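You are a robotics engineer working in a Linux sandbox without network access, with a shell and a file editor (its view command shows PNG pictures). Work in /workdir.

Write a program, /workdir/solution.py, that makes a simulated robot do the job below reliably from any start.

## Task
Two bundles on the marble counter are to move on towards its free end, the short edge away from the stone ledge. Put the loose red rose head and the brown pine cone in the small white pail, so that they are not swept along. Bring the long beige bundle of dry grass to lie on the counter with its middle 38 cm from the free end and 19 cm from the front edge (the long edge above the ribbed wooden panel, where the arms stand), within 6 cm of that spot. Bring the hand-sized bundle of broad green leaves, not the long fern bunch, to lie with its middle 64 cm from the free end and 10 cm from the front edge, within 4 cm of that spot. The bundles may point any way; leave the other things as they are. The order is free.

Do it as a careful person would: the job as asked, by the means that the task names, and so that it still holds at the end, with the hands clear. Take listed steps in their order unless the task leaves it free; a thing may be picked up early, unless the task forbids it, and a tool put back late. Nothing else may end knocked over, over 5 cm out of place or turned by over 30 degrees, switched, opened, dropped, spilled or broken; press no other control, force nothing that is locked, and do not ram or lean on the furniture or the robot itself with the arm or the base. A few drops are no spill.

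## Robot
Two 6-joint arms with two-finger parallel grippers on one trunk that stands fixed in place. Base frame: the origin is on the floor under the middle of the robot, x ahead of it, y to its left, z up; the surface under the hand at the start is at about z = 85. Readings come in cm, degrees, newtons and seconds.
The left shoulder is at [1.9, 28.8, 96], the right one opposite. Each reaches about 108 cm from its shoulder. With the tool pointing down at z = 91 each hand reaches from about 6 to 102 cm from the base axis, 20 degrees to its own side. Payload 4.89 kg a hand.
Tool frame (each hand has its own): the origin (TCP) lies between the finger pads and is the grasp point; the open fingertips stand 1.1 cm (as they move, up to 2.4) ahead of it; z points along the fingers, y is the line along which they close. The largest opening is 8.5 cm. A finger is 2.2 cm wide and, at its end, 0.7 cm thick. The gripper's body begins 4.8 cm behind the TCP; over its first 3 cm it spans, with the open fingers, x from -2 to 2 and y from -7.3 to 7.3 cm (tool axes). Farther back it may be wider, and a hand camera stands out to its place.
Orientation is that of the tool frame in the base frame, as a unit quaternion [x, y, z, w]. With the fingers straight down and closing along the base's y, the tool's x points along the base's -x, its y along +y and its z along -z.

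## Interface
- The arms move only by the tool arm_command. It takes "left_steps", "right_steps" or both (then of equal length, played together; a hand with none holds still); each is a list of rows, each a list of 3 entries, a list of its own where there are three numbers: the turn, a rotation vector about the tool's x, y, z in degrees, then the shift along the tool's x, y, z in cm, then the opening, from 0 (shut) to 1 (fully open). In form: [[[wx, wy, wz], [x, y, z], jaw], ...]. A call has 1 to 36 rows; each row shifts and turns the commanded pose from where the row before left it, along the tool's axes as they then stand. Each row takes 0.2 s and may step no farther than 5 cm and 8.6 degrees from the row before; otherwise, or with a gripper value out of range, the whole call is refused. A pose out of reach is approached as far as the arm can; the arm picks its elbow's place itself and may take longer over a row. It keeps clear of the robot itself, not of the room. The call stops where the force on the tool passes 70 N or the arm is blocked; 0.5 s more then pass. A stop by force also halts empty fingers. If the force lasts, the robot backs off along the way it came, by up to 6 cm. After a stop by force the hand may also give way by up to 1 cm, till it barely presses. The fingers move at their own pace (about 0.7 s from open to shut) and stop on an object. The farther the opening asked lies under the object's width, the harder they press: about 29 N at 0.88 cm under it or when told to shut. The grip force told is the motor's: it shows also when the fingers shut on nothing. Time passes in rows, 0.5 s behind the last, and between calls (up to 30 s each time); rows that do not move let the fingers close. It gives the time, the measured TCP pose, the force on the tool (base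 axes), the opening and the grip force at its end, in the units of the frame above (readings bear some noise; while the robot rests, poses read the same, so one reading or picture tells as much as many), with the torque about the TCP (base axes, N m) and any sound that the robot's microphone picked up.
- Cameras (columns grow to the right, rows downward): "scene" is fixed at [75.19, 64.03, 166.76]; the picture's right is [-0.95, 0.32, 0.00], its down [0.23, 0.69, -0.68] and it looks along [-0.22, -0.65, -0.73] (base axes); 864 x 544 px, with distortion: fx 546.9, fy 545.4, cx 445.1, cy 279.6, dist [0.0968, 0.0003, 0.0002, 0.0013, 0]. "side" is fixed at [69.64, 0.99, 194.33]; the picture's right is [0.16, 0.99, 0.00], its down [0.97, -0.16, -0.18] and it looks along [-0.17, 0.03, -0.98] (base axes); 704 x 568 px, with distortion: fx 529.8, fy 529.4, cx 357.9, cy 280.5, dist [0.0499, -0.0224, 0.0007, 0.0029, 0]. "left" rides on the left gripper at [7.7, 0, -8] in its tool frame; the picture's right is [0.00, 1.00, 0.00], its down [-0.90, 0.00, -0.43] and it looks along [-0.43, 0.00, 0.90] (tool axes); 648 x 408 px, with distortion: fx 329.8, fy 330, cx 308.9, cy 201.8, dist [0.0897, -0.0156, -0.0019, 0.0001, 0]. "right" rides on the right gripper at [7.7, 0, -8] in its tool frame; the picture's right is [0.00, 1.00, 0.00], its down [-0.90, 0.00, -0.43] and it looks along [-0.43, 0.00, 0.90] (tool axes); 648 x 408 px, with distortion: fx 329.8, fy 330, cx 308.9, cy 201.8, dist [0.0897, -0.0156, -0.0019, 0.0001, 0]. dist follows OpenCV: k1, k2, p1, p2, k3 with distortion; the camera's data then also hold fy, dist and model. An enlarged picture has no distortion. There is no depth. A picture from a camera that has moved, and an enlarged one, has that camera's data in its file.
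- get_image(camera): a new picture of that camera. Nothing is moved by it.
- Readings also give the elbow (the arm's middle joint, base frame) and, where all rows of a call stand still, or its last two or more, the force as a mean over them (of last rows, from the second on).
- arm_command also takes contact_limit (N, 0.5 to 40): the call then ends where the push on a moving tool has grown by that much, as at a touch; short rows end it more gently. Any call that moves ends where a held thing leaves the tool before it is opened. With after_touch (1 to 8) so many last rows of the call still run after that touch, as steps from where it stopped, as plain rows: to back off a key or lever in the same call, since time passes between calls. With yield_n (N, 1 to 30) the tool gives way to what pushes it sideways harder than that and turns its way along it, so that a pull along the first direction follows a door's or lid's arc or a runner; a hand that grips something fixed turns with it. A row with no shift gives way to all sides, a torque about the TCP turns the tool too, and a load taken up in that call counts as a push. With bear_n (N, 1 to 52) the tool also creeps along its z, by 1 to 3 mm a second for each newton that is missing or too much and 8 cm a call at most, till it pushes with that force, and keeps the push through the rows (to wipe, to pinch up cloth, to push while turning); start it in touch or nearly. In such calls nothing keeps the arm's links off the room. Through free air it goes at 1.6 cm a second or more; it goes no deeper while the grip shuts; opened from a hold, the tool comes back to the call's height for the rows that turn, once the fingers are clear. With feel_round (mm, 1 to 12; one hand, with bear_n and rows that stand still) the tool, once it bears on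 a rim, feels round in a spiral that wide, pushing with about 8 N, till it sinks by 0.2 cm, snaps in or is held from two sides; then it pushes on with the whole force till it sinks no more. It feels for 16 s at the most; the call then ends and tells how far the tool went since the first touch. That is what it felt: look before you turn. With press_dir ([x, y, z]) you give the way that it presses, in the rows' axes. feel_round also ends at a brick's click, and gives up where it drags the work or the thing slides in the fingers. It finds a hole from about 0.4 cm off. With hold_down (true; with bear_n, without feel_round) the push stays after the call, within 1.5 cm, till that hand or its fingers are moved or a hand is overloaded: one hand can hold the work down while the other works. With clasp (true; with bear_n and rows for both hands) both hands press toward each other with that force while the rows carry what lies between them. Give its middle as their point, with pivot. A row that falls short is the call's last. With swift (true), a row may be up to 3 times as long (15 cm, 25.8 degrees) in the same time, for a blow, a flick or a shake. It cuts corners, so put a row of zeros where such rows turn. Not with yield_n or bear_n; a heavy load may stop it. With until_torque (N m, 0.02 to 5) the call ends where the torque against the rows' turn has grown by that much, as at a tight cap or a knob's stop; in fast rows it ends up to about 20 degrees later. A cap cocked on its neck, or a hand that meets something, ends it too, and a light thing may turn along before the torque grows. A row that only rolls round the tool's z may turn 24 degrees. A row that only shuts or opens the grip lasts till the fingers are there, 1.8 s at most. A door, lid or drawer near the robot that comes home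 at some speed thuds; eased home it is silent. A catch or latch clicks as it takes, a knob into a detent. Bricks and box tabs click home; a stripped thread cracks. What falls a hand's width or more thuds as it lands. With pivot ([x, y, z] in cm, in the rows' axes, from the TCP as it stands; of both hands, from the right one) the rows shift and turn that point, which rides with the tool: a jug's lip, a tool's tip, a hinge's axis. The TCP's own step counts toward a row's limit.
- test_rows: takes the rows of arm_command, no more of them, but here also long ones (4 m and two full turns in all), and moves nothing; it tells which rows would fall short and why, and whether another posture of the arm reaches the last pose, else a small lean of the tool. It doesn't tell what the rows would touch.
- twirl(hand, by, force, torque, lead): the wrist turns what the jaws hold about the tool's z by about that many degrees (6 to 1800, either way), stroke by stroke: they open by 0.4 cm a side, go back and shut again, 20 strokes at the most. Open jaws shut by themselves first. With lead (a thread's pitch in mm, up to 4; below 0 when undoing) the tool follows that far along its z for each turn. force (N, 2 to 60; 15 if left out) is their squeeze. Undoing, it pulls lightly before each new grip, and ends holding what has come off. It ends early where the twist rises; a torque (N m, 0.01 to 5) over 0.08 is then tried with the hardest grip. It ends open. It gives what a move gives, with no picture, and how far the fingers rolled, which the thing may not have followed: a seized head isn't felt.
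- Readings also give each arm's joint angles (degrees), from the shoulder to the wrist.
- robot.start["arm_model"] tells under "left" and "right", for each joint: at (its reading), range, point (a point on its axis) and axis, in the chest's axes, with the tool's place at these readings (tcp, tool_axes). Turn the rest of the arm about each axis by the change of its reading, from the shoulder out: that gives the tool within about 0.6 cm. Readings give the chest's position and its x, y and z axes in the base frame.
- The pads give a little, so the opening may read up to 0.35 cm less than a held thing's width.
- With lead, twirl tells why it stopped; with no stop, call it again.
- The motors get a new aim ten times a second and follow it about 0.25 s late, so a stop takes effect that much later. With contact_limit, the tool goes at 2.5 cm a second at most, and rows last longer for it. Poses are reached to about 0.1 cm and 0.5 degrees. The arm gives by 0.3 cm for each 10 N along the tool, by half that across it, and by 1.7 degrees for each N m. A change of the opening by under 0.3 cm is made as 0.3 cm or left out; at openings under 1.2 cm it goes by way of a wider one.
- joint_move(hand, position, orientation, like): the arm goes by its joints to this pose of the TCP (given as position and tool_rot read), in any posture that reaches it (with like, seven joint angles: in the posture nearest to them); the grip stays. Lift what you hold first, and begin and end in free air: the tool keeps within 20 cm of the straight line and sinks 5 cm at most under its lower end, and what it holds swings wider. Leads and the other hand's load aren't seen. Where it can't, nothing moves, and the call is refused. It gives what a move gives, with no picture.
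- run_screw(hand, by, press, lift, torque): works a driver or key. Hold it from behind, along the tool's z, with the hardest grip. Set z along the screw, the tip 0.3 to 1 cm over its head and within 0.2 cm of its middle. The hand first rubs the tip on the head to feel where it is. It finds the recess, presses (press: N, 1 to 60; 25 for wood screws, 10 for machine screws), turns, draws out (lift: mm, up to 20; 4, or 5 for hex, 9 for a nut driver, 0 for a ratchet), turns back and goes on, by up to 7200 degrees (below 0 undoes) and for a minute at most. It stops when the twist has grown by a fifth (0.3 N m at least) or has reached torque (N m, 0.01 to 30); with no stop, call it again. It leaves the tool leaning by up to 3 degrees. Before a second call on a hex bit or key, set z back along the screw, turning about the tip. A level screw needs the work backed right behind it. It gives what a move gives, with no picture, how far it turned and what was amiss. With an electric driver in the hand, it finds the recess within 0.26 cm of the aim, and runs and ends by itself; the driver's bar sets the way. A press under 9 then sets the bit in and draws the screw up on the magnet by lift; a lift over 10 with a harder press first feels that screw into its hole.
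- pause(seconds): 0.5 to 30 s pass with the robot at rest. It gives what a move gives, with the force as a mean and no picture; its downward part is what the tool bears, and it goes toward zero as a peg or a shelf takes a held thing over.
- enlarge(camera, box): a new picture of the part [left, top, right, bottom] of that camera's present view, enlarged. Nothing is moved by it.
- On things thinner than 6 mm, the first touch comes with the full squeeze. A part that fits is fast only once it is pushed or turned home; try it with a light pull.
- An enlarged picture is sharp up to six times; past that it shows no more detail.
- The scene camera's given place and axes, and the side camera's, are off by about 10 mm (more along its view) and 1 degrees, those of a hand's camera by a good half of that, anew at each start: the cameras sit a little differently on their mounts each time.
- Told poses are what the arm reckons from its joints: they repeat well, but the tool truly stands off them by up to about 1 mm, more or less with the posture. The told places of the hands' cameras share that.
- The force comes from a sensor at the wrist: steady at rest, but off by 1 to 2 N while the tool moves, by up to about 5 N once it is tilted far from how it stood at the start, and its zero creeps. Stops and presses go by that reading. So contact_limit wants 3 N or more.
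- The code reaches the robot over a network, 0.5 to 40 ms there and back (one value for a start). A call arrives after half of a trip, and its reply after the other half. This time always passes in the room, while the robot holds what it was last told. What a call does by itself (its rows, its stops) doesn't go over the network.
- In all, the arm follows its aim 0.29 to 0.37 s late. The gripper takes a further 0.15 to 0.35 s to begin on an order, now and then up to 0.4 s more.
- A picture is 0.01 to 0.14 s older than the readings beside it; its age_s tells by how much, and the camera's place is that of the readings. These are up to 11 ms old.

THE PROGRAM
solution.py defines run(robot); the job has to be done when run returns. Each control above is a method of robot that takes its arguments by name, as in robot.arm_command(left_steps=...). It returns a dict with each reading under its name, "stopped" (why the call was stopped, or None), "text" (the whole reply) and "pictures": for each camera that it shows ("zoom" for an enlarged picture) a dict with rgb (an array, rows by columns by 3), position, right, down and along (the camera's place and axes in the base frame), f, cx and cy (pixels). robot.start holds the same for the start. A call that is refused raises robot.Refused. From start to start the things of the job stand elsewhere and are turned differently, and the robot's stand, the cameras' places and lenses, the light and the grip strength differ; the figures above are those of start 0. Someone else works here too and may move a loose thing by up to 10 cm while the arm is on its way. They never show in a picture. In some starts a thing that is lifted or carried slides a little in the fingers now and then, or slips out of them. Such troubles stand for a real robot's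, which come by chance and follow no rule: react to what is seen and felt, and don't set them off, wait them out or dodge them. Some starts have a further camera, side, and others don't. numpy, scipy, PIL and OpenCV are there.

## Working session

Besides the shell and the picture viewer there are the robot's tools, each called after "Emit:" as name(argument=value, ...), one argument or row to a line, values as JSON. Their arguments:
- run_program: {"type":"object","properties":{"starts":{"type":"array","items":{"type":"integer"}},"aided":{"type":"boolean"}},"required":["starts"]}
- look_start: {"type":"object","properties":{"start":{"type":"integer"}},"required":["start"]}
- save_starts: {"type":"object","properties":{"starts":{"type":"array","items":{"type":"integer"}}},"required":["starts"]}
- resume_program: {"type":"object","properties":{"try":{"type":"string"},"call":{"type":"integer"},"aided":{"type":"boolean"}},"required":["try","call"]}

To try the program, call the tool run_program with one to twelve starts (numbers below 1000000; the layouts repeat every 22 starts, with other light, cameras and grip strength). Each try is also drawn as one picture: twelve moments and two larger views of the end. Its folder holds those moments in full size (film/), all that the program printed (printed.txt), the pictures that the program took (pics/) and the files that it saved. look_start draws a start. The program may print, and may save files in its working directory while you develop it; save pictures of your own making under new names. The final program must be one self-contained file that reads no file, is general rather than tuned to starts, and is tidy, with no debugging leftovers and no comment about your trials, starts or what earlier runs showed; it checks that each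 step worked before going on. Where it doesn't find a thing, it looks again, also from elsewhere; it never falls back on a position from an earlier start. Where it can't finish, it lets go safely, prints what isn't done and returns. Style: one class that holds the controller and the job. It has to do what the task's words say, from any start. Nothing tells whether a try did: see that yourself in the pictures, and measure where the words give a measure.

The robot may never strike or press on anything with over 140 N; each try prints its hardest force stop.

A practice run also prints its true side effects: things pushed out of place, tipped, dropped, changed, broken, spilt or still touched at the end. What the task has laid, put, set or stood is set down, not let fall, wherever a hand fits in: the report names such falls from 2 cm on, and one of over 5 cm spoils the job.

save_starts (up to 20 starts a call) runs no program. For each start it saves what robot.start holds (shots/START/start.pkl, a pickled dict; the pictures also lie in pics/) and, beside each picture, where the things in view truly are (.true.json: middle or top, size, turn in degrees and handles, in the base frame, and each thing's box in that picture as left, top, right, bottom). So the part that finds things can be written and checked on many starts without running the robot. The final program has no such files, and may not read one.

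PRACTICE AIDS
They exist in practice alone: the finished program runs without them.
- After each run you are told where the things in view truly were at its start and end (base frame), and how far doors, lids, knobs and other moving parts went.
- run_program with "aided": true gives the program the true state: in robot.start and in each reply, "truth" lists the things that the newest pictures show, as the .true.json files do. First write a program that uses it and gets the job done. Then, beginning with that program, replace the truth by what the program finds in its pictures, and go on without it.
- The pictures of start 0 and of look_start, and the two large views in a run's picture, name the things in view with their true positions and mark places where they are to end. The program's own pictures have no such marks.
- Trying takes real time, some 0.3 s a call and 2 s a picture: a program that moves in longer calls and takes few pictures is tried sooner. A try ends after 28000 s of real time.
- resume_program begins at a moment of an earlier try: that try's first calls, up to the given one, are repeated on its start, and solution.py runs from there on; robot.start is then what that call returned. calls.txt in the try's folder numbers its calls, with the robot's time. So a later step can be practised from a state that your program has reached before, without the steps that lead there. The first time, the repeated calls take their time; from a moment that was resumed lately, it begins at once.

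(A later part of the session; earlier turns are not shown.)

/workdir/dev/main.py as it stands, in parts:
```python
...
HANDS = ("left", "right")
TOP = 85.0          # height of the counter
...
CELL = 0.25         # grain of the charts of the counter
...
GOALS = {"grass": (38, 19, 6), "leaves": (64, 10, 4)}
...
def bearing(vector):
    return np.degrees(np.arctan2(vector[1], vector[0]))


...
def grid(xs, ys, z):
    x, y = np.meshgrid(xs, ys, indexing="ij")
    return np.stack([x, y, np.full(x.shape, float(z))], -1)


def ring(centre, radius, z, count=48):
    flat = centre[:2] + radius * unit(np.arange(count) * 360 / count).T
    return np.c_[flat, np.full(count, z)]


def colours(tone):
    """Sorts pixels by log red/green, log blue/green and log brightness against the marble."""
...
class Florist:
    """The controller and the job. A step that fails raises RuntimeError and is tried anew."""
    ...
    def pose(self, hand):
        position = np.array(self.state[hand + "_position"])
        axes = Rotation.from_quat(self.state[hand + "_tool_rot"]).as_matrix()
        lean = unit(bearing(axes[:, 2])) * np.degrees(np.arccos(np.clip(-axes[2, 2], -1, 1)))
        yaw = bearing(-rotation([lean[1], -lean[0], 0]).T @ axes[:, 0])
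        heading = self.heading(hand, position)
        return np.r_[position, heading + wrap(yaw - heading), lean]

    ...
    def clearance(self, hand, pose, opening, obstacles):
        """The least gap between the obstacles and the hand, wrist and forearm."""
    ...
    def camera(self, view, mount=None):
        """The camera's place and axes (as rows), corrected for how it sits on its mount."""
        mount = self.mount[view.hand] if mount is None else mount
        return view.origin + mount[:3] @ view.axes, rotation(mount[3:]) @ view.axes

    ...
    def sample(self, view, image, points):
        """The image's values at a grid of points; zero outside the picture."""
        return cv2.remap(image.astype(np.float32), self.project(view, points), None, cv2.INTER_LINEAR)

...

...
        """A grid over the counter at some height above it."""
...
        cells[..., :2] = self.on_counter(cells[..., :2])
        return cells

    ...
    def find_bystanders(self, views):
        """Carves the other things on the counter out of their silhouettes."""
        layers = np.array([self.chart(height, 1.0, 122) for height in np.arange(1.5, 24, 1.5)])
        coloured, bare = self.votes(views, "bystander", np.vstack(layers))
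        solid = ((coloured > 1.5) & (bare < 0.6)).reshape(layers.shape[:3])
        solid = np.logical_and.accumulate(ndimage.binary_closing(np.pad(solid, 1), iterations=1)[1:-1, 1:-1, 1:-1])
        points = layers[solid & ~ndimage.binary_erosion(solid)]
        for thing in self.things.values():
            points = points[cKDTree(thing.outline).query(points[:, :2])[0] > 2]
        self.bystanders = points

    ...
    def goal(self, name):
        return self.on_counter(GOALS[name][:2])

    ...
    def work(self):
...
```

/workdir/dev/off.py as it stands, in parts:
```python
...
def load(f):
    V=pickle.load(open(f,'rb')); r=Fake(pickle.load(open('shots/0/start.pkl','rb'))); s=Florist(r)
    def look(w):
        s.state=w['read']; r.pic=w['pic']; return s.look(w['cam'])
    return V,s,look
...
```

View /workdir/dev/t.png

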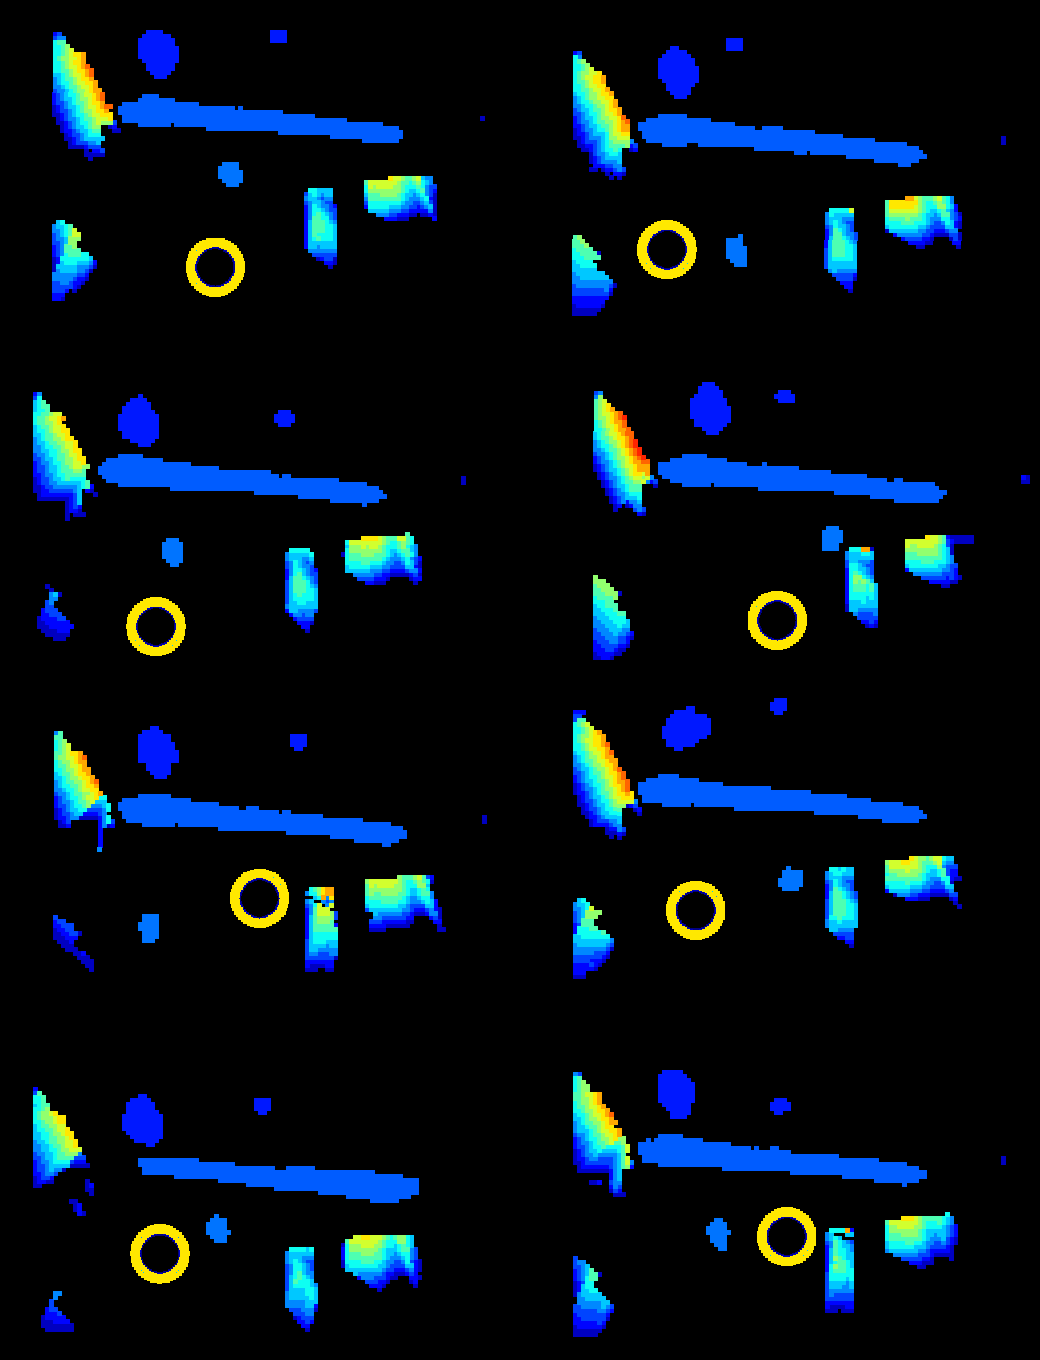

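```bash
cd /workdir; python3 - <<'E'
s=open('dev/main.py').read()
s=s.replace("cells = grid(np.arange(-3, 110, cell), np.arange(-1, 72, cell), TOP + height)","cells = grid(np.arange(-3, length, cell), np.arange(-1, 72, cell), TOP + height)")
s=s.replace("def chart(self, height, cell=CELL):","def chart(self, height, cell=CELL, length=110):")
s=s.replace("self.chart(height, 1.0) for height","self.chart(height, 1.0, 122) for height")
open('dev/main.py','w').write(s)
E
cat > dev/tail.py <<'E'


import pickle, time, functools
class Logged:
    def __init__(s,r):
        s.r=r; s.start=r.start; s.Refused=r.Refused; s.f=open('log.txt','w'); s.views=[]; s.last=r.start; s.n=0; s.tag=[]; s.truth={}
    def say(s,*a): print(*a,file=s.f,flush=True)
    def upd(s,d):
        for t in d.get('truth') or []: s.truth[t['name']]=t
    def arm_command(s,**k):
        s.n+=1; d=s.r.arm_command(**k); s.last=d; s.upd(d)
        for h in HANDS:
            if h+'_steps' in k:
                p=np.round(s.job_pose(h,d),1).tolist()
                s.say(f"  #{s.n} t{d['clock']:.0f} {h[0]} n{len(k[h+'_steps'])} {p} ask{k[h+'_steps'][-1][2]*8.5:.2f} w{d[h+'_grip_width']} g{d[h+'_grip_force']} F{d[h+'_wrist_force']} J6 {d[h+'_joint angles'][-1]}",d['stopped'] or '')
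        return d
    def job_pose(s,h,d):
        s.job.state=d; return s.job.pose(h)
    def get_image(s,camera):
        s.n+=1; d=s.r.get_image(camera=camera); s.upd(d)
        s.views.append(dict(tag='/'.join(s.tag[-2:]),n=s.n,cam=camera,pic=d['pictures'][camera],read={k:v for k,v in s.last.items() if k not in('pictures','text','truth','arm_model')},truth=dict(s.truth)))
        s.say(f"  #{s.n} view {len(s.views)-1} {camera}"); return d
def run(robot):
    L=Logged(robot); job=Florist(L); L.job=job
    def trace(name):
        f=getattr(job,name)
        @functools.wraps(f)
        def g(*a,**k):
            L.tag.append(name); t=time.process_time()
            if name not in('shows','choose','find_pail'): L.say(name,*[x for x in a if isinstance(x,str)])
            try: r=f(*a,**k)
            except Exception as e: L.say(name,'RAISED',e); raise
            finally: L.tag.pop()
            if name in('shows','in_pail','plan_swing'): L.say(name,'->',r)
            if name=='choose': L.say(name,'->',np.round(r[0],1).tolist(),r[1],'gap',round(job.clearance(a[0],r[0],r[1],a[2]),1),'cpu',round(time.process_time()-t,1))
            if name=='find_pail': L.say(name,r,None if job.pail is None else np.round(job.pail,1).tolist())
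            if name in('take_stock','inspect'): L.say(name,'->',{n:(np.round(t.middle,1).tolist(),round(bearing(t.axis)),round(len(t.outline)/16)) for n,t in job.things.items()},{n:np.round(job.goal(n),1).tolist() for n in GOALS} if name=='take_stock' else '')
            return r
        setattr(job,name,g)
    for n in 'find_counter take_stock inspect approach pick_up put_in_pail in_pail slide_grass push_leaves recover shows choose find_pail plan_swing'.split(): trace(n)
    try: HOOK(job,L) if 'HOOK' in globals() else job.work()
    finally: pickle.dump(L.views,open('views.pkl','wb')); pickle.dump((job.mount,job.edges),open('cal.pkl','wb'))
E
cat dev/main.py dev/tail.py > solution.py; df -h /workdir | tail -1
```

```text
/dev/vda        252G  2.2G   79G   3% /
```

Emit:
run_program(
  starts=[100],
)

```text
start 100: the program ran to its end; ended at 379 s after 261 calls; force stops 0; side effects: none; picture: runs/013_start100/film.png
truly, at the start (base frame, cm): rose head middle [33.7, 13.9, 86.7], turned 155.0 degrees; dye pail middle [75.6, -16.3, 92.5], turned -158.0 degrees; pine cone middle [76.7, 10.7, 87.8], turned 148.0 degrees; dry grass bundle middle [57.0, 3.0, 87.7], turned 0.0 degrees; marble counter top [44.0, 10.0, 85.0], turned -90.0 degrees; bundle of washed leaves middle [40.4, -22.7, 86.7], turned 0.0 degrees; blue tape dispenser roll middle [75.6, 35.5, 92.1], turned to -0.0 degrees (shut 0.0, open 360.0); tape dispenser middle [75.4, 37.8, 89.3], turned -86.0 degrees
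truly, at the end (base frame, cm): rose head middle [72.2, -17.4, 86.6], turned 99.0 degrees; dye pail middle [75.6, -16.5, 92.5], turned -158.0 degrees; pine cone middle [76.3, -14.2, 88.2], turned 154.0 degrees; dry grass bundle middle [48.6, 22.5, 87.7], turned 14.0 degrees; marble counter top [44.0, 10.0, 85.0], turned -90.0 degrees; bundle of washed leaves middle [41.5, -3.1, 86.7], turned -3.0 degrees; fern bunch middle [47.0, -43.2, 89.4], turned -90.0 degrees; rose petal middle [31.6, -46.3, 85.1], turned 110.0 degrees; rose petal middle [57.2, 60.3, 85.2], turned -100.0 degrees
truly, parts that move: blue tape dispenser roll turns from 0 (shut) to 360 (open) degrees: -0 at the start, -0 to -0 on the way, -0 at the end; blue small tape dispenser roll turns from 0 (shut) to 360 (open) degrees: -0 at the start, -0 to -0 on the way, -0 at the end
stow cone: the pail is no longer where it was seen
recover: it slipped out of the fingers
stow cone: the pail is no longer where it was seen
Done.
```

```bash
cd /workdir; cut -c1-190 runs/013_start100/log.txt | grep -v ' view ' | head -120
```

```text
find_counter
  #1 t1 l n3 [38.0, 25.0, 128.0, -0.0, 0.1, 0.0] ask8.50 w8.52 g0.1 F[0.3, 0.6, -0.3] J6 6.2 
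  #1 t1 r n3 [38.0, -20.0, 128.0, -0.2, 0.1, 0.3] ask8.50 w8.52 g0.0 F[0.6, 0.0, 0.1] J6 14.3 
  #4 t3 l n4 [52.0, 34.0, 126.0, 0.0, -6.2, -0.1] ask8.50 w8.52 g0.1 F[-0.6, 0.3, -0.1] J6 -6.5 
  #4 t3 r n4 [52.0, -11.9, 125.9, 0.1, -6.2, -0.6] ask8.50 w8.52 g0.0 F[0.9, 0.3, 0.0] J6 18.3 
  #7 t6 l n10 [55.0, 38.0, 120.0, 70.0, 0.0, 0.2] ask8.50 w8.52 g0.0 F[0.1, -0.3, -0.7] J6 58.8 
  #7 t6 r n10 [62.0, -20.0, 122.0, 49.9, 7.8, 0.1] ask8.50 w8.52 g0.1 F[0.0, 0.0, -0.6] J6 -41.0 
  #10 t9 l n10 [68.0, 18.0, 122.0, -0.0, 7.9, 0.1] ask8.50 w8.52 g0.0 F[0.1, -0.2, -0.1] J6 10.0 
  #10 t9 r n10 [68.0, -22.0, 121.9, 0.2, 8.3, 0.1] ask8.50 w8.52 g0.1 F[0.5, -0.4, -0.1] J6 6.0 
  #13 t12 l n9 [64.0, 22.0, 122.1, -59.9, 8.1, -0.2] ask8.50 w8.52 g0.1 F[0.4, -0.5, 0.2] J6 -53.3 
  #13 t12 r n9 [54.0, -23.9, 120.1, -40.0, 0.1, 0.2] ask8.50 w8.52 g0.0 F[0.5, 0.3, -0.5] J6 45.4 
take_stock
find_pail True [75.7, -16.9, 100.0]
take_stock -> {'cone': ([76.5, 10.7, 87.2], 153, 18), 'rose': ([33.3, 14.1, 86.7], 94, 7), 'grass': ([57.3, 3.2, 87.3], 85, 305), 'leaves': ([40.2, -22.8, 86.7], -160, 73)} {'grass': [49.4, 
  #16 t17 l n9 [40.0, 45.0, 120.0, -0.1, 0.2, -0.2] ask8.50 w8.52 g0.1 F[-0.3, -0.7, 0.0] J6 -28.4 
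pick_up right cone
inspect right cone
choose -> [76.0, 7.5, 111.3, -102.0, 10.6, 5.6] 8.5 gap 16.9 cpu 0.0
  #17 t19 r n9 [76.1, 7.3, 111.2, -102.0, 10.6, 5.3] ask8.50 w8.52 g0.1 F[0.6, -0.8, -0.1] J6 128.1 
choose -> [70.6, 11.0, 110.8, -112.0, 5.3, 2.8] 8.5 gap 18.3 cpu 0.0
  #19 t21 r n2 [70.6, 11.1, 110.9, -112.0, 5.5, 2.7] ask8.50 w8.52 g0.1 F[-0.2, -0.5, 0.9] J6 142.3 
inspect -> {'cone': ([76.7, 10.7, 86.8], 127, 31), 'rose': ([33.3, 14.1, 86.7], 94, 7), 'grass': ([57.3, 3.2, 87.3], 85, 305), 'leaves': ([40.2, -22.8, 86.7], -160, 73)} 
choose -> [76.7, 10.7, 87.6, 67.9, 1.8, 0.9] 8.5 gap 1.8 cpu 0.1
approach right cone
  #21 t22 r n1 [70.7, 11.1, 110.8, -112.0, 5.5, 2.9] ask8.50 w8.52 g0.0 F[0.4, -0.9, 0.8] J6 142.2 
  #22 t29 r n27 [76.4, 10.5, 94.7, 67.7, 1.9, 0.9] ask8.50 w8.52 g0.0 F[0.2, -0.4, 0.4] J6 -39.7 
shows -> 0.9690676
  #24 t32 r n15 [76.6, 10.6, 87.6, 68.0, 1.6, 1.1] ask8.50 w8.52 g0.1 F[0.8, -0.1, 0.9] J6 -40.1 
shows -> 0.96592206
  #26 t34 r n1 [76.6, 10.6, 87.6, 68.0, 1.6, 1.1] ask4.60 w4.64 g0.1 F[0.8, -0.2, 0.9] J6 -40.1 
  #27 t35 r n1 [76.6, 10.6, 87.6, 68.0, 1.6, 1.1] ask4.20 w4.24 g0.0 F[0.6, 0.1, 1.2] J6 -40.1 
  #28 t37 r n1 [76.6, 10.6, 87.6, 68.0, 1.6, 1.1] ask3.80 w4.16 g17.2 F[0.4, -0.2, 0.8] J6 -40.1 
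  #29 t38 r n1 [76.6, 10.6, 87.6, 68.0, 1.6, 1.1] ask3.40 w4.16 g29.7 F[0.3, -0.2, 1.2] J6 -40.1 
  #30 t39 r n3 [76.6, 10.7, 89.6, 68.0, 1.6, 1.1] ask3.40 w4.12 g29.6 F[-0.1, 0.0, -0.5] J6 -40.1 
put_in_pail right cone
choose -> [75.7, -16.9, 99.5, 69.4, 0.0, 0.0] 5.12 gap 1.2 cpu 0.4
  #31 t43 r n14 [75.7, -16.8, 109.6, 69.3, -0.1, -0.1] ask3.40 w4.12 g29.0 F[-0.2, 0.5, -0.6] J6 -59.8 
shows -> 0.9687703
find_pail False [75.7, -16.9, 100.0]
choose -> [74.9, -17.0, 122.0, 69.4, 2.0, 0.3] 3.3999999999999986 gap 19.4 cpu 0.0
  #33 t44 r n3 [74.8, -17.0, 122.0, 69.2, 2.0, 0.4] ask3.40 w4.12 g29.3 F[0.4, -0.4, -0.2] J6 -59.9 
find_pail True [76.2, -16.2, 100.0]
choose -> [76.2, -16.2, 99.5, 69.9, 0.0, 0.0] 5.12 gap 1.2 cpu 0.6
  #35 t47 r n5 [76.2, -16.2, 109.5, 70.0, 0.3, -0.2] ask3.40 w4.12 g28.7 F[0.5, 0.6, 0.1] J6 -60.1 
shows -> 0.96028644
find_pail True [75.4, -17.4, 100.0]
choose -> [75.4, -17.4, 99.5, 69.0, 0.0, 0.0] 5.12 gap 1.2 cpu 0.6
  #37 t49 r n1 [75.4, -17.4, 109.4, 69.1, -0.1, 0.1] ask3.40 w4.12 g29.2 F[0.1, -0.3, -0.8] J6 -60.1 
shows -> 0.979126
find_pail False [75.4, -17.4, 100.0]
choose -> [74.6, -17.5, 122.0, 69.0, 2.0, 0.3] 3.3999999999999986 gap 19.7 cpu 0.0
  #39 t50 r n3 [74.6, -17.5, 122.0, 69.1, 1.8, 0.2] ask3.40 w4.12 g29.0 F[0.6, -0.5, -0.7] J6 -60.0 
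find_pail True [76.2, -16.2, 100.0]
choose -> [76.2, -16.2, 99.5, 69.9, 0.0, 0.0] 5.12 gap 1.2 cpu 0.5
  #41 t53 r n5 [76.3, -16.2, 109.5, 70.0, 0.1, -0.2] ask3.40 w4.08 g25.7 F[0.9, -0.3, 0.0] J6 -60.1 
shows -> 0.9720052
find_pail True [75.4, -17.4, 100.0]
put_in_pail RAISED the pail is no longer where it was seen
recover
  #43 t56 r n11 [76.4, 10.7, 94.7, 67.7, 1.7, 1.0] ask3.40 w3.04 g0.0 F[0.2, -0.9, 0.3] J6 -39.7 stopped in row 11 (right hand): the held thing left the tool; the commanded pose is now the m
recover RAISED it slipped out of the fingers
in_pail cone
choose -> [76.1, -15.5, 112.0, 69.0, 0.0, 0.0] 3.3999999999999986 gap 17.5 cpu 0.0
  #44 t59 r n7 [76.1, -15.6, 112.0, 69.0, 0.1, -0.2] ask3.40 w3.41 g0.2 F[0.5, -0.3, 0.5] J6 -58.7 
find_pail True [74.9, -16.9, 100.0]
in_pail -> False
take_stock
  #46 t62 r n10 [40.0, -35.0, 120.0, 0.0, 0.0, 0.0] ask3.40 w3.41 g0.0 F[0.4, 0.2, 0.8] J6 -11.0 
  #47 t63 r n1 [40.0, -35.0, 120.0, -0.0, -0.1, -0.1] ask8.50 w8.52 g0.1 F[0.9, 0.5, 0.3] J6 -10.9 
  #48 t65 l n5 [38.0, 25.0, 128.0, -0.1, 0.2, 0.1] ask8.50 w8.52 g0.1 F[0.1, 1.0, -0.3] J6 6.2 
  #48 t65 r n5 [37.9, -20.0, 128.1, -0.0, 0.0, -0.1] ask8.50 w8.52 g0.1 F[0.7, -0.1, -0.1] J6 14.4 
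  #51 t67 l n4 [52.0, 34.0, 126.0, 0.2, -6.3, -0.5] ask8.50 w8.52 g0.2 F[-1.0, 0.5, -0.3] J6 -6.3 
  #51 t67 r n4 [52.0, -12.0, 126.0, 0.0, -6.0, 0.3] ask8.50 w8.52 g0.0 F[0.4, 1.0, 0.0] J6 17.9 
  #54 t70 l n10 [55.0, 37.9, 120.0, 69.9, -0.1, 0.1] ask8.50 w8.52 g0.0 F[-0.1, 0.1, 0.8] J6 58.8 
  #54 t70 r n10 [62.0, -20.1, 122.0, 49.8, 7.8, 0.1] ask8.50 w8.52 g0.1 F[0.2, -0.2, 0.0] J6 -40.9 
  #57 t72 l n10 [68.0, 18.0, 121.9, 0.1, 8.1, 0.4] ask8.50 w8.52 g0.1 F[-0.3, -0.1, -0.5] J6 10.2 
  #57 t72 r n10 [68.0, -22.0, 122.0, 0.2, 8.1, -0.2] ask8.50 w8.52 g0.1 F[0.0, -0.1, -0.5] J6 6.2 
  #60 t75 l n9 [64.0, 22.0, 122.0, -60.0, 8.1, -0.0] ask8.50 w8.52 g0.1 F[-0.1, -0.6, -0.6] J6 -53.3 
  #60 t75 r n9 [54.0, -24.0, 120.0, -40.1, 0.2, 0.3] ask8.50 w8.52 g0.1 F[0.2, 0.1, -0.5] J6 45.4 
find_pail True [75.9, -16.2, 100.0]
take_stock -> {'cone': ([81.1, 11.1, 87.2], 162, 19), 'rose': ([33.3, 14.1, 86.7], 93, 8), 'grass': ([57.3, 3.3, 87.3], 85, 306), 'leaves': ([40.2, -22.8, 86.7], -161, 73)} {'grass': [49.4, 
  #63 t79 l n9 [40.1, 45.0, 120.0, -0.1, 0.1, -0.3] ask8.50 w8.52 g0.0 F[-0.7, -0.1, -0.5] J6 -28.5 
pick_up right cone
inspect right cone
choose -> [79.2, 6.2, 111.0, -123.1, 12.5, 6.3] 8.5 gap 15.2 cpu 0.0
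  #64 t82 r n12 [79.0, 6.3, 110.8, -122.8, 12.2, 6.2] ask8.50 w8.52 g0.1 F[1.0, 0.0, 0.6] J6 147.4 
choose -> [73.3, 11.0, 110.3, -123.1, 10.7, 5.4] 8.5 gap 18.1 cpu 0.0
  #66 t83 r n2 [73.3, 11.0, 110.3, -123.3, 10.8, 5.4] ask8.50 w8.52 g0.0 F[0.7, -0.6, 0.5] J6 152.7 
inspect -> {'cone': ([81.1, 11.1, 86.8], 145, 31), 'rose': ([33.3, 14.1, 86.7], 93, 8), 'grass': ([57.3, 3.3, 87.3], 85, 306), 'leaves': ([40.2, -22.8, 86.7], -161, 73)} 
choose -> [81.1, 11.1, 87.8, 86.9, 0.1, 15.7] 8.5 gap 2.5 cpu 0.1
approach right cone
  #68 t85 r n1 [73.3, 11.0, 110.3, -123.3, 10.6, 5.5] ask8.50 w8.52 g0.1 F[0.8, -0.8, 0.6] J6 152.6 
  #69 t92 r n29 [81.1, 9.2, 94.6, 87.1, 0.2, 15.4] ask8.50 w8.52 g0.1 F[0.0, 0.3, 0.1] J6 -64.4 
shows -> 0.9403163
  #71 t96 r n15 [81.1, 11.1, 87.8, 87.1, -0.1, 15.8] ask8.50 w8.52 g0.0 F[1.4, 0.5, 0.1] J6 -63.2 
shows -> 1.0
  #73 t97 r n1 [81.1, 11.1, 87.8, 86.6, 0.1, 15.7] ask4.60 w4.64 g0.1 F[0.6, 0.5, 0.2] J6 -62.7 
  #74 t98 r n1 [81.1, 11.1, 87.8, 86.6, 0.1, 15.7] ask4.20 w4.24 g0.2 F[0.9, 0.6, -0.1] J6 -62.7 
  #75 t100 r n1 [81.1, 11.1, 87.8, 86.6, 0.1, 15.7] ask3.80 w4.04 g17.4 F[1.0, 0.4, 0.3] J6 -62.7 
  #76 t100 r n1 [81.1, 11.1, 87.8, 86.6, 0.1, 15.7] ask3.40 w4.04 g17.8 F[1.2, 0.1, -0.2] J6 -62.7 
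  #77 t102 r n1 [81.1, 11.1, 87.8, 86.6, 0.1, 15.7] ask3.00 w4.04 g28.8 F[1.2, 0.7, 0.1] J6 -62.7 
  #78 t103 r n2 [81.1, 10.5, 89.8, 87.1, 0.3, 16.2] ask3.00 w4.04 g28.9 F[0.9, 0.4, -0.6] J6 -63.6 
put_in_pail right cone
choose -> [75.9, -16.2, 99.5, 79.9, 0.0, 0.0] 5.04 gap 1.2 cpu 0.7
  #79 t108 r n14 [76.0, -16.0, 109.5, 80.2, -0.0, -0.3] ask3.00 w3.72 g26.7 F[-0.2, -0.1, -0.4] J6 -70.0 
shows -> 0.9817912
find_pail True [75.4, -17.2, 100.0]
choose -> [75.4, -17.2, 99.5, 79.2, 0.0, 0.0] 4.720000000000001 gap 1.2 cpu 0.8
  #81 t110 r n1 [75.4, -17.2, 109.5, 79.1, -0.4, 0.1] ask3.00 w3.72 g26.7 F[-0.1, 0.0, -0.5] J6 -70.0 
shows -> 1.0
find_pail False [75.4, -17.2, 100.0]
choose -> [74.6, -17.3, 122.0, 79.2, 2.0, 0.3] 2.9999999999999982 gap 19.6 cpu 0.0
  #83 t112 r n3 [74.6, -17.2, 122.0, 79.2, 2.2, 0.4] ask3.00 w3.72 g26.0 F[0.6, 0.0, 0.1] J6 -69.9 
find_pail True [76.2, -16.2, 100.0]
choose -> [76.2, -16.2, 99.5, 79.9, 0.0, 0.0] 4.720000000000001 gap 1.2 cpu 0.8
  #85 t114 r n5 [76.2, -16.2, 109.6, 79.7, -0.1, 0.1] ask3.00 w3.72 g26.3 F[0.2, -0.3, 0.7] J6 -69.8 
shows -> 0.9740804
find_pail True [75.4, -17.2, 100.0]
choose -> [75.4, -17.2, 99.5, 79.2, 0.0, 0.0] 4.720000000000001 gap 1.2 cpu 0.8
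  #87 t116 r n1 [75.4, -17.2, 109.4, 79.2, 0.2, -0.3] ask3.00 w3.72 g26.2 F[0.5, 0.3, -0.5] J6 -69.9 
```

View /workdir/runs/013_start100/film.png

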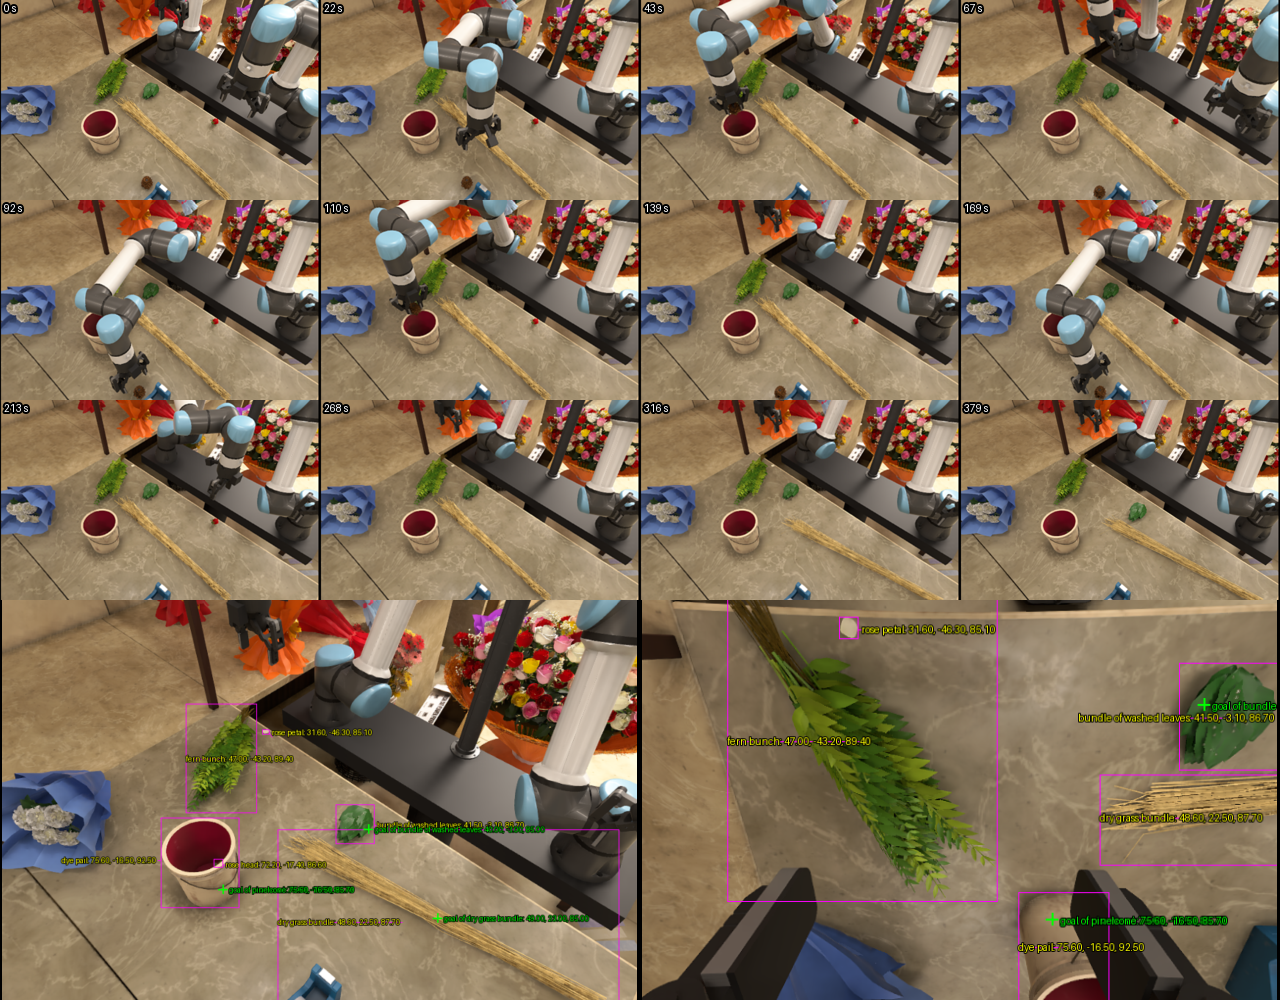

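```bash
cd /workdir; cut -c1-170 runs/013_start100/log.txt | grep -v ' view ' | awk '/pick_up .* rose/{f=1} f' | grep -v 'ask8.50 w8.52.*J6 [-0-9.]* $' | head -90; cat > dev/q1.py <<'E'
from off import *
V,s,look=load('runs/013_start100/views.pkl'); s.mount,s.edges=pickle.load(open('runs/013_start100/cal.pkl','rb'))
pts=[]
for i,w in enumerate(V[:45]):
    v=look(w); m=v.colours['lining']&v.free
    lab,n=ndimage.label(m)
    if not n: continue
    m=ndimage.binary_fill_holes(lab==np.argmax(np.bincount(lab.ravel())[1:])+1)
    if m.sum()<1500: continue
    e=m&~ndimage.binary_erosion(m,border_value=1)&ndimage.binary_erosion(v.free,iterations=4)&(ndimage.maximum_filter(v.tone[...,2],9)>0.1)
    y,x=np.nonzero(e); K=np.array([[v.focal[0],0,v.middle[0]],[0,v.focal[1],v.middle[1]],[0,0,1]])
    u=cv2.undistortPoints(np.c_[x,y].astype(np.float32)[:,None],K,v.dist)[:,0]; o,A=s.camera(v); d=np.c_[u,np.ones(len(u))]@A
    pts.append((o,d))
def res(p): return np.concatenate([np.linalg.norm((o+d*((p[2]-o[2])/d[:,2:]))[:,:2]-p[:2],axis=1)-p[3] for o,d in pts])
f=least_squares(res,[75.6,-16.3,100,5.6],loss='cauchy',f_scale=0.1); print(len(pts),f.x,np.median(abs(f.fun)))
E
PYTHONPATH=dev python3 dev/q1.py
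```

```text
pick_up right rose
inspect right rose
choose -> [29.3, 14.7, 110.7, 81.6, 0.0, 0.0] 8.5 gap 34.6 cpu 0.0
choose -> [37.3, 13.5, 110.7, 81.6, 0.0, 0.0] 8.5 gap 32.1 cpu 0.0
inspect -> {'rose': ([33.3, 13.9, 87.4], 96, 12), 'grass': ([57.3, 3.2, 87.3], 85, 306), 'leaves': ([40.2, -22.7, 86.7], -160, 74)} 
choose -> [33.3, 13.9, 87.6, 71.6, 0.0, 0.0] 8.5 gap 21.3 cpu 0.0
approach right rose
shows -> 0.97005564
shows -> 1.0
  #151 t220 r n1 [33.3, 13.9, 87.5, 71.3, 0.0, 0.2] ask4.75 w4.72 g0.0 F[1.5, -0.5, 0.8] J6 -19.8 
  #152 t221 r n1 [33.3, 13.9, 87.5, 71.3, 0.0, 0.2] ask4.30 w4.32 g0.1 F[1.1, -0.5, 0.7] J6 -19.8 
  #153 t223 r n1 [33.3, 13.9, 87.5, 71.3, 0.0, 0.2] ask4.65 w4.64 g0.0 F[1.2, -0.4, 0.7] J6 -19.8 
  #154 t224 r n1 [33.3, 14.0, 87.5, 71.3, 0.0, 0.2] ask4.20 w4.24 g0.1 F[1.1, -0.7, 0.6] J6 -19.8 
  #155 t226 r n1 [33.3, 14.0, 87.5, 71.3, 0.0, 0.2] ask4.55 w4.52 g0.1 F[1.2, -0.5, 0.6] J6 -19.8 
  #156 t227 r n1 [33.3, 13.9, 87.5, 71.3, 0.0, 0.2] ask4.10 w4.12 g0.1 F[1.4, -0.4, 0.7] J6 -19.8 
  #157 t229 r n1 [33.3, 13.9, 87.5, 71.3, 0.0, 0.2] ask4.45 w4.45 g0.1 F[1.2, -0.4, 0.6] J6 -19.8 
  #158 t230 r n1 [33.3, 14.0, 87.5, 71.3, 0.0, 0.2] ask4.00 w4.04 g0.0 F[1.3, -0.5, 0.8] J6 -19.8 
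  #159 t232 r n1 [33.3, 14.0, 87.5, 71.3, 0.0, 0.2] ask4.35 w4.32 g0.0 F[1.2, -0.6, 0.5] J6 -19.8 
  #160 t233 r n1 [33.3, 14.0, 87.5, 71.3, 0.0, 0.2] ask3.90 w3.93 g0.0 F[1.2, -0.6, 0.4] J6 -19.8 
  #161 t235 r n1 [33.3, 14.0, 87.5, 71.3, 0.0, 0.2] ask4.25 w4.24 g0.1 F[0.9, -0.4, 0.7] J6 -19.8 
  #162 t236 r n1 [33.3, 14.0, 87.5, 71.3, 0.0, 0.2] ask3.80 w3.83 g0.5 F[1.2, -0.6, 0.6] J6 -19.8 
  #163 t237 r n1 [33.3, 14.0, 87.5, 71.3, 0.0, 0.2] ask4.15 w4.16 g0.0 F[1.2, -0.4, 0.7] J6 -19.8 
  #164 t240 r n1 [33.3, 14.0, 87.5, 71.3, 0.0, 0.2] ask3.70 w3.72 g0.1 F[0.7, -0.1, 0.3] J6 -19.8 stopped in row 1 (right hand): the held thing left the tool; the command
  #165 t241 r n3 [33.2, 13.9, 89.6, 71.3, 0.0, 0.2] ask3.70 w3.76 g0.5 F[-0.6, 0.4, -0.7] J6 -19.8 
put_in_pail right rose
choose -> [74.7, -16.7, 99.5, 69.7, 0.0, 0.0] 4.76 gap 1.2 cpu 0.7
  #166 t246 r n19 [74.9, -16.3, 109.5, 70.0, -0.2, -0.3] ask3.70 w3.76 g0.3 F[-0.3, -0.4, -0.3] J6 -59.9 
shows -> 1.0
find_pail True [75.2, -17.4, 100.0]
choose -> [75.2, -17.4, 99.5, 69.1, 0.0, 0.0] 4.76 gap 1.2 cpu 0.6
  #168 t248 r n1 [75.2, -17.4, 109.6, 69.2, 0.2, -0.0] ask3.70 w3.76 g0.0 F[0.4, 0.2, 0.1] J6 -60.1 
shows -> 0.98362225
find_pail False [75.2, -17.4, 100.0]
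choose -> [75.2, -17.4, 122.0, 69.1, 0.0, 0.0] 3.700000000000002 gap 18.3 cpu 0.0
  #170 t249 r n3 [75.1, -17.4, 122.0, 69.1, 0.2, -0.1] ask3.70 w3.76 g0.7 F[0.0, 0.3, 0.1] J6 -60.1 
find_pail True [76.2, -16.4, 100.0]
choose -> [76.2, -16.4, 99.5, 69.7, 0.0, 0.0] 4.76 gap 1.2 cpu 0.7
  #172 t252 r n5 [76.1, -16.4, 109.6, 69.6, -0.4, 0.2] ask3.70 w3.76 g0.2 F[0.3, -0.1, 0.3] J6 -60.0 
shows -> 0.9609375
find_pail True [75.2, -17.4, 100.0]
choose -> [75.2, -17.4, 99.5, 69.1, 0.0, 0.0] 4.76 gap 1.2 cpu 0.7
  #174 t254 r n1 [75.2, -17.4, 109.4, 69.2, 0.3, 0.2] ask3.70 w3.76 g0.2 F[0.0, -0.2, -0.3] J6 -60.1 
shows -> 0.95377606
find_pail True [75.2, -17.4, 100.0]
  #176 t259 r n21 [75.1, -17.4, 99.5, 69.2, -0.2, -0.1] ask3.70 w3.76 g0.2 F[0.3, 0.4, 0.3] J6 -60.1 
  #177 t260 r n1 [75.1, -17.4, 99.5, 68.7, -0.2, -0.1] ask4.76 w4.72 g0.1 F[0.3, -0.2, 0.4] J6 -59.6 
  #178 t262 r n4 [75.1, -17.4, 106.4, 68.7, -0.1, -0.1] ask4.76 w4.72 g0.1 F[0.8, -0.7, -0.4] J6 -59.6 
in_pail rose
choose -> [75.9, -15.5, 112.0, 69.1, 0.0, 0.0] 8.5 gap 17.6 cpu 0.0
find_pail True [74.9, -16.9, 100.0]
in_pail -> True
take_stock
find_pail True [75.9, -16.9, 100.0]
take_stock -> {'grass': ([57.3, 3.3, 87.3], 85, 305), 'leaves': ([40.2, -22.7, 86.7], -161, 73)} {'grass': [49.4, 23.1], 'leaves': [40.4, -2.9]}
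slide_grass
plan_swing
plan_swing -> 14
choose -> [57.1, 3.3, 87.6, -95.1, 0.0, 0.0] 8.5 gap 14.4 cpu 0.0
approach left grass
shows -> 0.87759
  #203 t292 l n1 [57.2, 3.4, 87.6, -95.1, -0.2, -0.2] ask6.60 w6.64 g0.0 F[0.5, 0.8, 0.0] J6 -70.2 
  #204 t293 l n1 [57.2, 3.4, 87.6, -95.1, -0.2, -0.2] ask6.20 w6.24 g0.0 F[0.4, 0.7, 0.0] J6 -70.2 
  #205 t294 l n1 [57.2, 3.4, 87.6, -95.1, -0.2, -0.2] ask5.80 w5.84 g0.1 F[0.4, 0.8, 0.1] J6 -70.2 
  #206 t295 l n1 [57.2, 3.4, 87.6, -95.1, -0.2, -0.2] ask5.40 w5.43 g0.1 F[0.4, 0.5, 0.1] J6 -70.2 
  #207 t297 l n1 [57.2, 3.4, 87.6, -95.1, -0.2, -0.2] ask5.00 w5.04 g0.5 F[0.4, 0.5, 0.0] J6 -70.2 
  #208 t298 l n1 [57.2, 3.4, 87.6, -95.1, -0.3, -0.3] ask4.60 w4.76 g5.1 F[0.3, 0.3, 2.6] J6 -70.3 
  #209 t300 l n1 [57.2, 3.4, 87.6, -95.1, -0.2, 0.0] ask4.20 w4.64 g13.0 F[0.3, 1.1, 3.4] J6 -70.1 
  #210 t308 l n36 [50.7, 19.3, 87.8, -83.8, -0.1, -0.6] ask4.20 w4.56 g11.4 F[1.2, -3.3, 6.0] J6 -72.7 
  #211 t310 l n8 [49.2, 23.0, 87.9, -81.0, -0.2, -0.4] ask4.20 w4.56 g10.6 F[1.9, -3.0, 6.2] J6 -74.1 
  #212 t312 l n1 [49.2, 23.0, 87.9, -81.0, -0.2, -0.4] ask7.06 w7.05 g0.0 F[0.6, -0.4, -0.2] J6 -74.1 
  #213 t313 l n4 [49.1, 23.1, 94.6, -81.0, 0.1, -0.1] ask7.06 w7.05 g0.0 F[0.2, 0.7, 0.0] J6 -74.0 
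take_stock
  #214 t316 l n11 [40.0, 45.0, 120.0, -0.0, 0.1, 0.1] ask7.06 w7.05 g0.0 F[0.2, -0.2, -0.5] J6 -28.1 
find_pail True [76.2, -16.4, 100.0]
take_stock -> {'grass': ([48.9, 23.5, 87.3], 99, 285), 'leaves': ([40.2, -22.8, 86.7], -161, 73)} {'grass': [49.4, 23.1], 'leaves': [40.4, -2.9]}
push_leaves
inspect right leaves
choose -> [42.8, -19.7, 110.7, -40.6, 0.0, 0.0] 8.5 gap 27.3 cpu 0.0
choose -> [37.6, -25.8, 110.7, -40.6, 0.0, 0.0] 8.5 gap 29.1 cpu 0.0
inspect -> {'grass': ([48.9, 23.5, 87.3], 99, 285), 'leaves': ([39.9, -22.8, 87.3], -158, 140)} 
choose -> [39.7, -30.3, 87.6, -91.4, 0.0, 0.0] 5.0 gap 5.3 cpu 0.0
approach right leaves
  #236 t338 r n1 [37.6, -25.8, 110.7, -40.6, -0.1, 0.4] ask5.00 w5.04 g0.1 F[0.4, 0.2, -1.0] J6 45.3 
  #237 t340 r n7 [39.8, -30.4, 94.6, -91.5, 0.2, -0.0] ask5.00 w5.04 g0.1 F[0.2, -0.5, 0.5] J6 88.5 
shows -> 0.9831025
  #239 t344 r n15 [39.7, -30.4, 87.5, -91.5, 0.2, -0.0] ask5.00 w5.04 g0.1 F[0.4, 0.4, 0.8] J6 88.5 
  #240 t352 r n36 [40.2, -12.8, 87.5, -91.5, 0.2, -0.0] ask5.00 w5.04 g0.0 F[-0.1, -0.6, 0.5] J6 114.7 
  #241 t355 r n10 [40.3, -7.9, 87.4, -91.5, 0.2, -0.0] ask5.00 w5.04 g0.1 F[0.1, -0.5, 0.2] J6 120.3 
  #242 t357 r n6 [40.3, -9.1, 94.6, -91.5, -0.2, -0.3] ask5.00 w5.04 g0.0 F[0.0, -0.4, 0.3] J6 119.0 
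take_stockTraceback (most recent call last):
  File "/workdir/dev/q1.py", line 1, in <module>
    from off import *
  File "/workdir/dev/off.py", line 2, in <module>
    from main import *
  File "/workdir/dev/main.py", line 10, in <module>
    import cv2
ModuleNotFoundError: No module named 'cv2'
```

```bash
cd /workdir; python3 dev/q1.py; tail -5 runs/013_start100/log.txt | cut -c1-250
```

```text
27 [ 75.47 -16.44 100.23   6.12] 0.04176550710682214
find_pail True [75.9, -16.2, 100.0]
take_stock -> {'grass': ([48.9, 23.6, 87.3], 99, 285), 'leaves': ([41.3, -3.1, 86.7], -169, 71)} {'grass': [49.4, 23.1], 'leaves': [40.4, -2.9]}
recover
  #260 t377 l n9 [40.0, 45.0, 120.0, -0.0, 0.2, -0.3] ask8.50 w8.52 g0.1 F[0.8, -0.4, 0.3] J6 -28.4 
  #261 t379 r n6 [40.0, -35.1, 120.0, 0.1, 0.0, 0.0] ask8.50 w8.52 g0.0 F[0.4, -0.1, -0.3] J6 -11.3 
```

```bash
cd /workdir; cat > dev/q1.py <<'E'
from off import *
M=pickle.load(open('dev/mounts.pkl','rb'))
for f in M:
  V,s,look=load(f); s.mount=M[f]; pts=[]; T=V[7]['truth']['dye pail']; prof=[]
  for i,w in enumerate(V):
    if 'dist' not in w['pic']: continue
    v=look(w); m=v.colours['lining']&v.free
    lab,n=ndimage.label(m)
    if not n: continue
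    m=ndimage.binary_fill_holes(lab==np.argmax(np.bincount(lab.ravel())[1:])+1)
    if m.sum()<1500: continue
    e=m&~ndimage.binary_erosion(m,border_value=1)&ndimage.binary_erosion(v.free,iterations=4)&(ndimage.maximum_filter(v.tone[...,2],9)>0.1)
    y,x=np.nonzero(e); K=np.array([[v.focal[0],0,v.middle[0]],[0,v.focal[1],v.middle[1]],[0,0,1]])
    if len(x)<20: continue
    u=cv2.undistortPoints(np.c_[x,y].astype(np.float32)[:,None],K,v.dist)[:,0]; o,A=s.camera(v); d=np.c_[u,np.ones(len(u))]@A
    pts.append((o,d))
    if w['tag']=='inside': last=v
  def res(p): return np.concatenate([np.linalg.norm((o+d*((p[2]-o[2])/d[:,2:]))[:,:2]-p[:2],axis=1)-p[3] for o,d in pts])
  r=least_squares(res,[*T['centre'][:2],100,5.6],loss='cauchy',f_scale=0.1)
  R=np.arange(5.8,8,0.1); pr=np.median(s.sample(last,last.tone[...,2],np.array([ring(r.x,q,r.x[2]) for q in R])),1)
  print(f[5:16],len(pts),r.x-[*T['centre'][:2],0,0],T['size'],T['yaw'],round(np.median(abs(r.fun)),2),'outer',R[np.argmin(np.diff(pr))].round(1))
E
python3 dev/q1.py
```

```text
007_start10 11 [ 0.15  0.05 99.78  6.26] [13.2, 12.9, 15.0] -164.0 0.03 outer 7.2
007_start13 9 [ -0.13   0.09 100.04   6.2 ] [13.2, 12.9, 15.0] -72.0 0.05 outer 7.1
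007_start16 9 [  0.21  -0.21 100.06   6.18] [13.2, 12.9, 15.0] -89.0 0.06 outer 7.0
007_start18 10 [-0.13  0.   99.96  6.2 ] [13.2, 12.9, 15.0] -13.0 0.04 outer 7.1
007_start3/ 9 [-0.16 -0.03 99.9   6.27] [13.2, 12.9, 15.0] -2.0 0.16 outer 7.2
007_start5/ 6 [ -0.29   0.1  100.3    6.08] [13.2, 12.9, 15.0] -144.0 0.03 outer 6.9
007_start7/ 11 [-0.16 -0.06 99.9   6.17] [13.2, 12.9, 15.0] 86.0 0.03 outer 7.0
007_start8/ 13 [-0.97  1.69 99.67  6.31] [13.2, 12.9, 15.0] -37.0 0.1 outer 7.2
```

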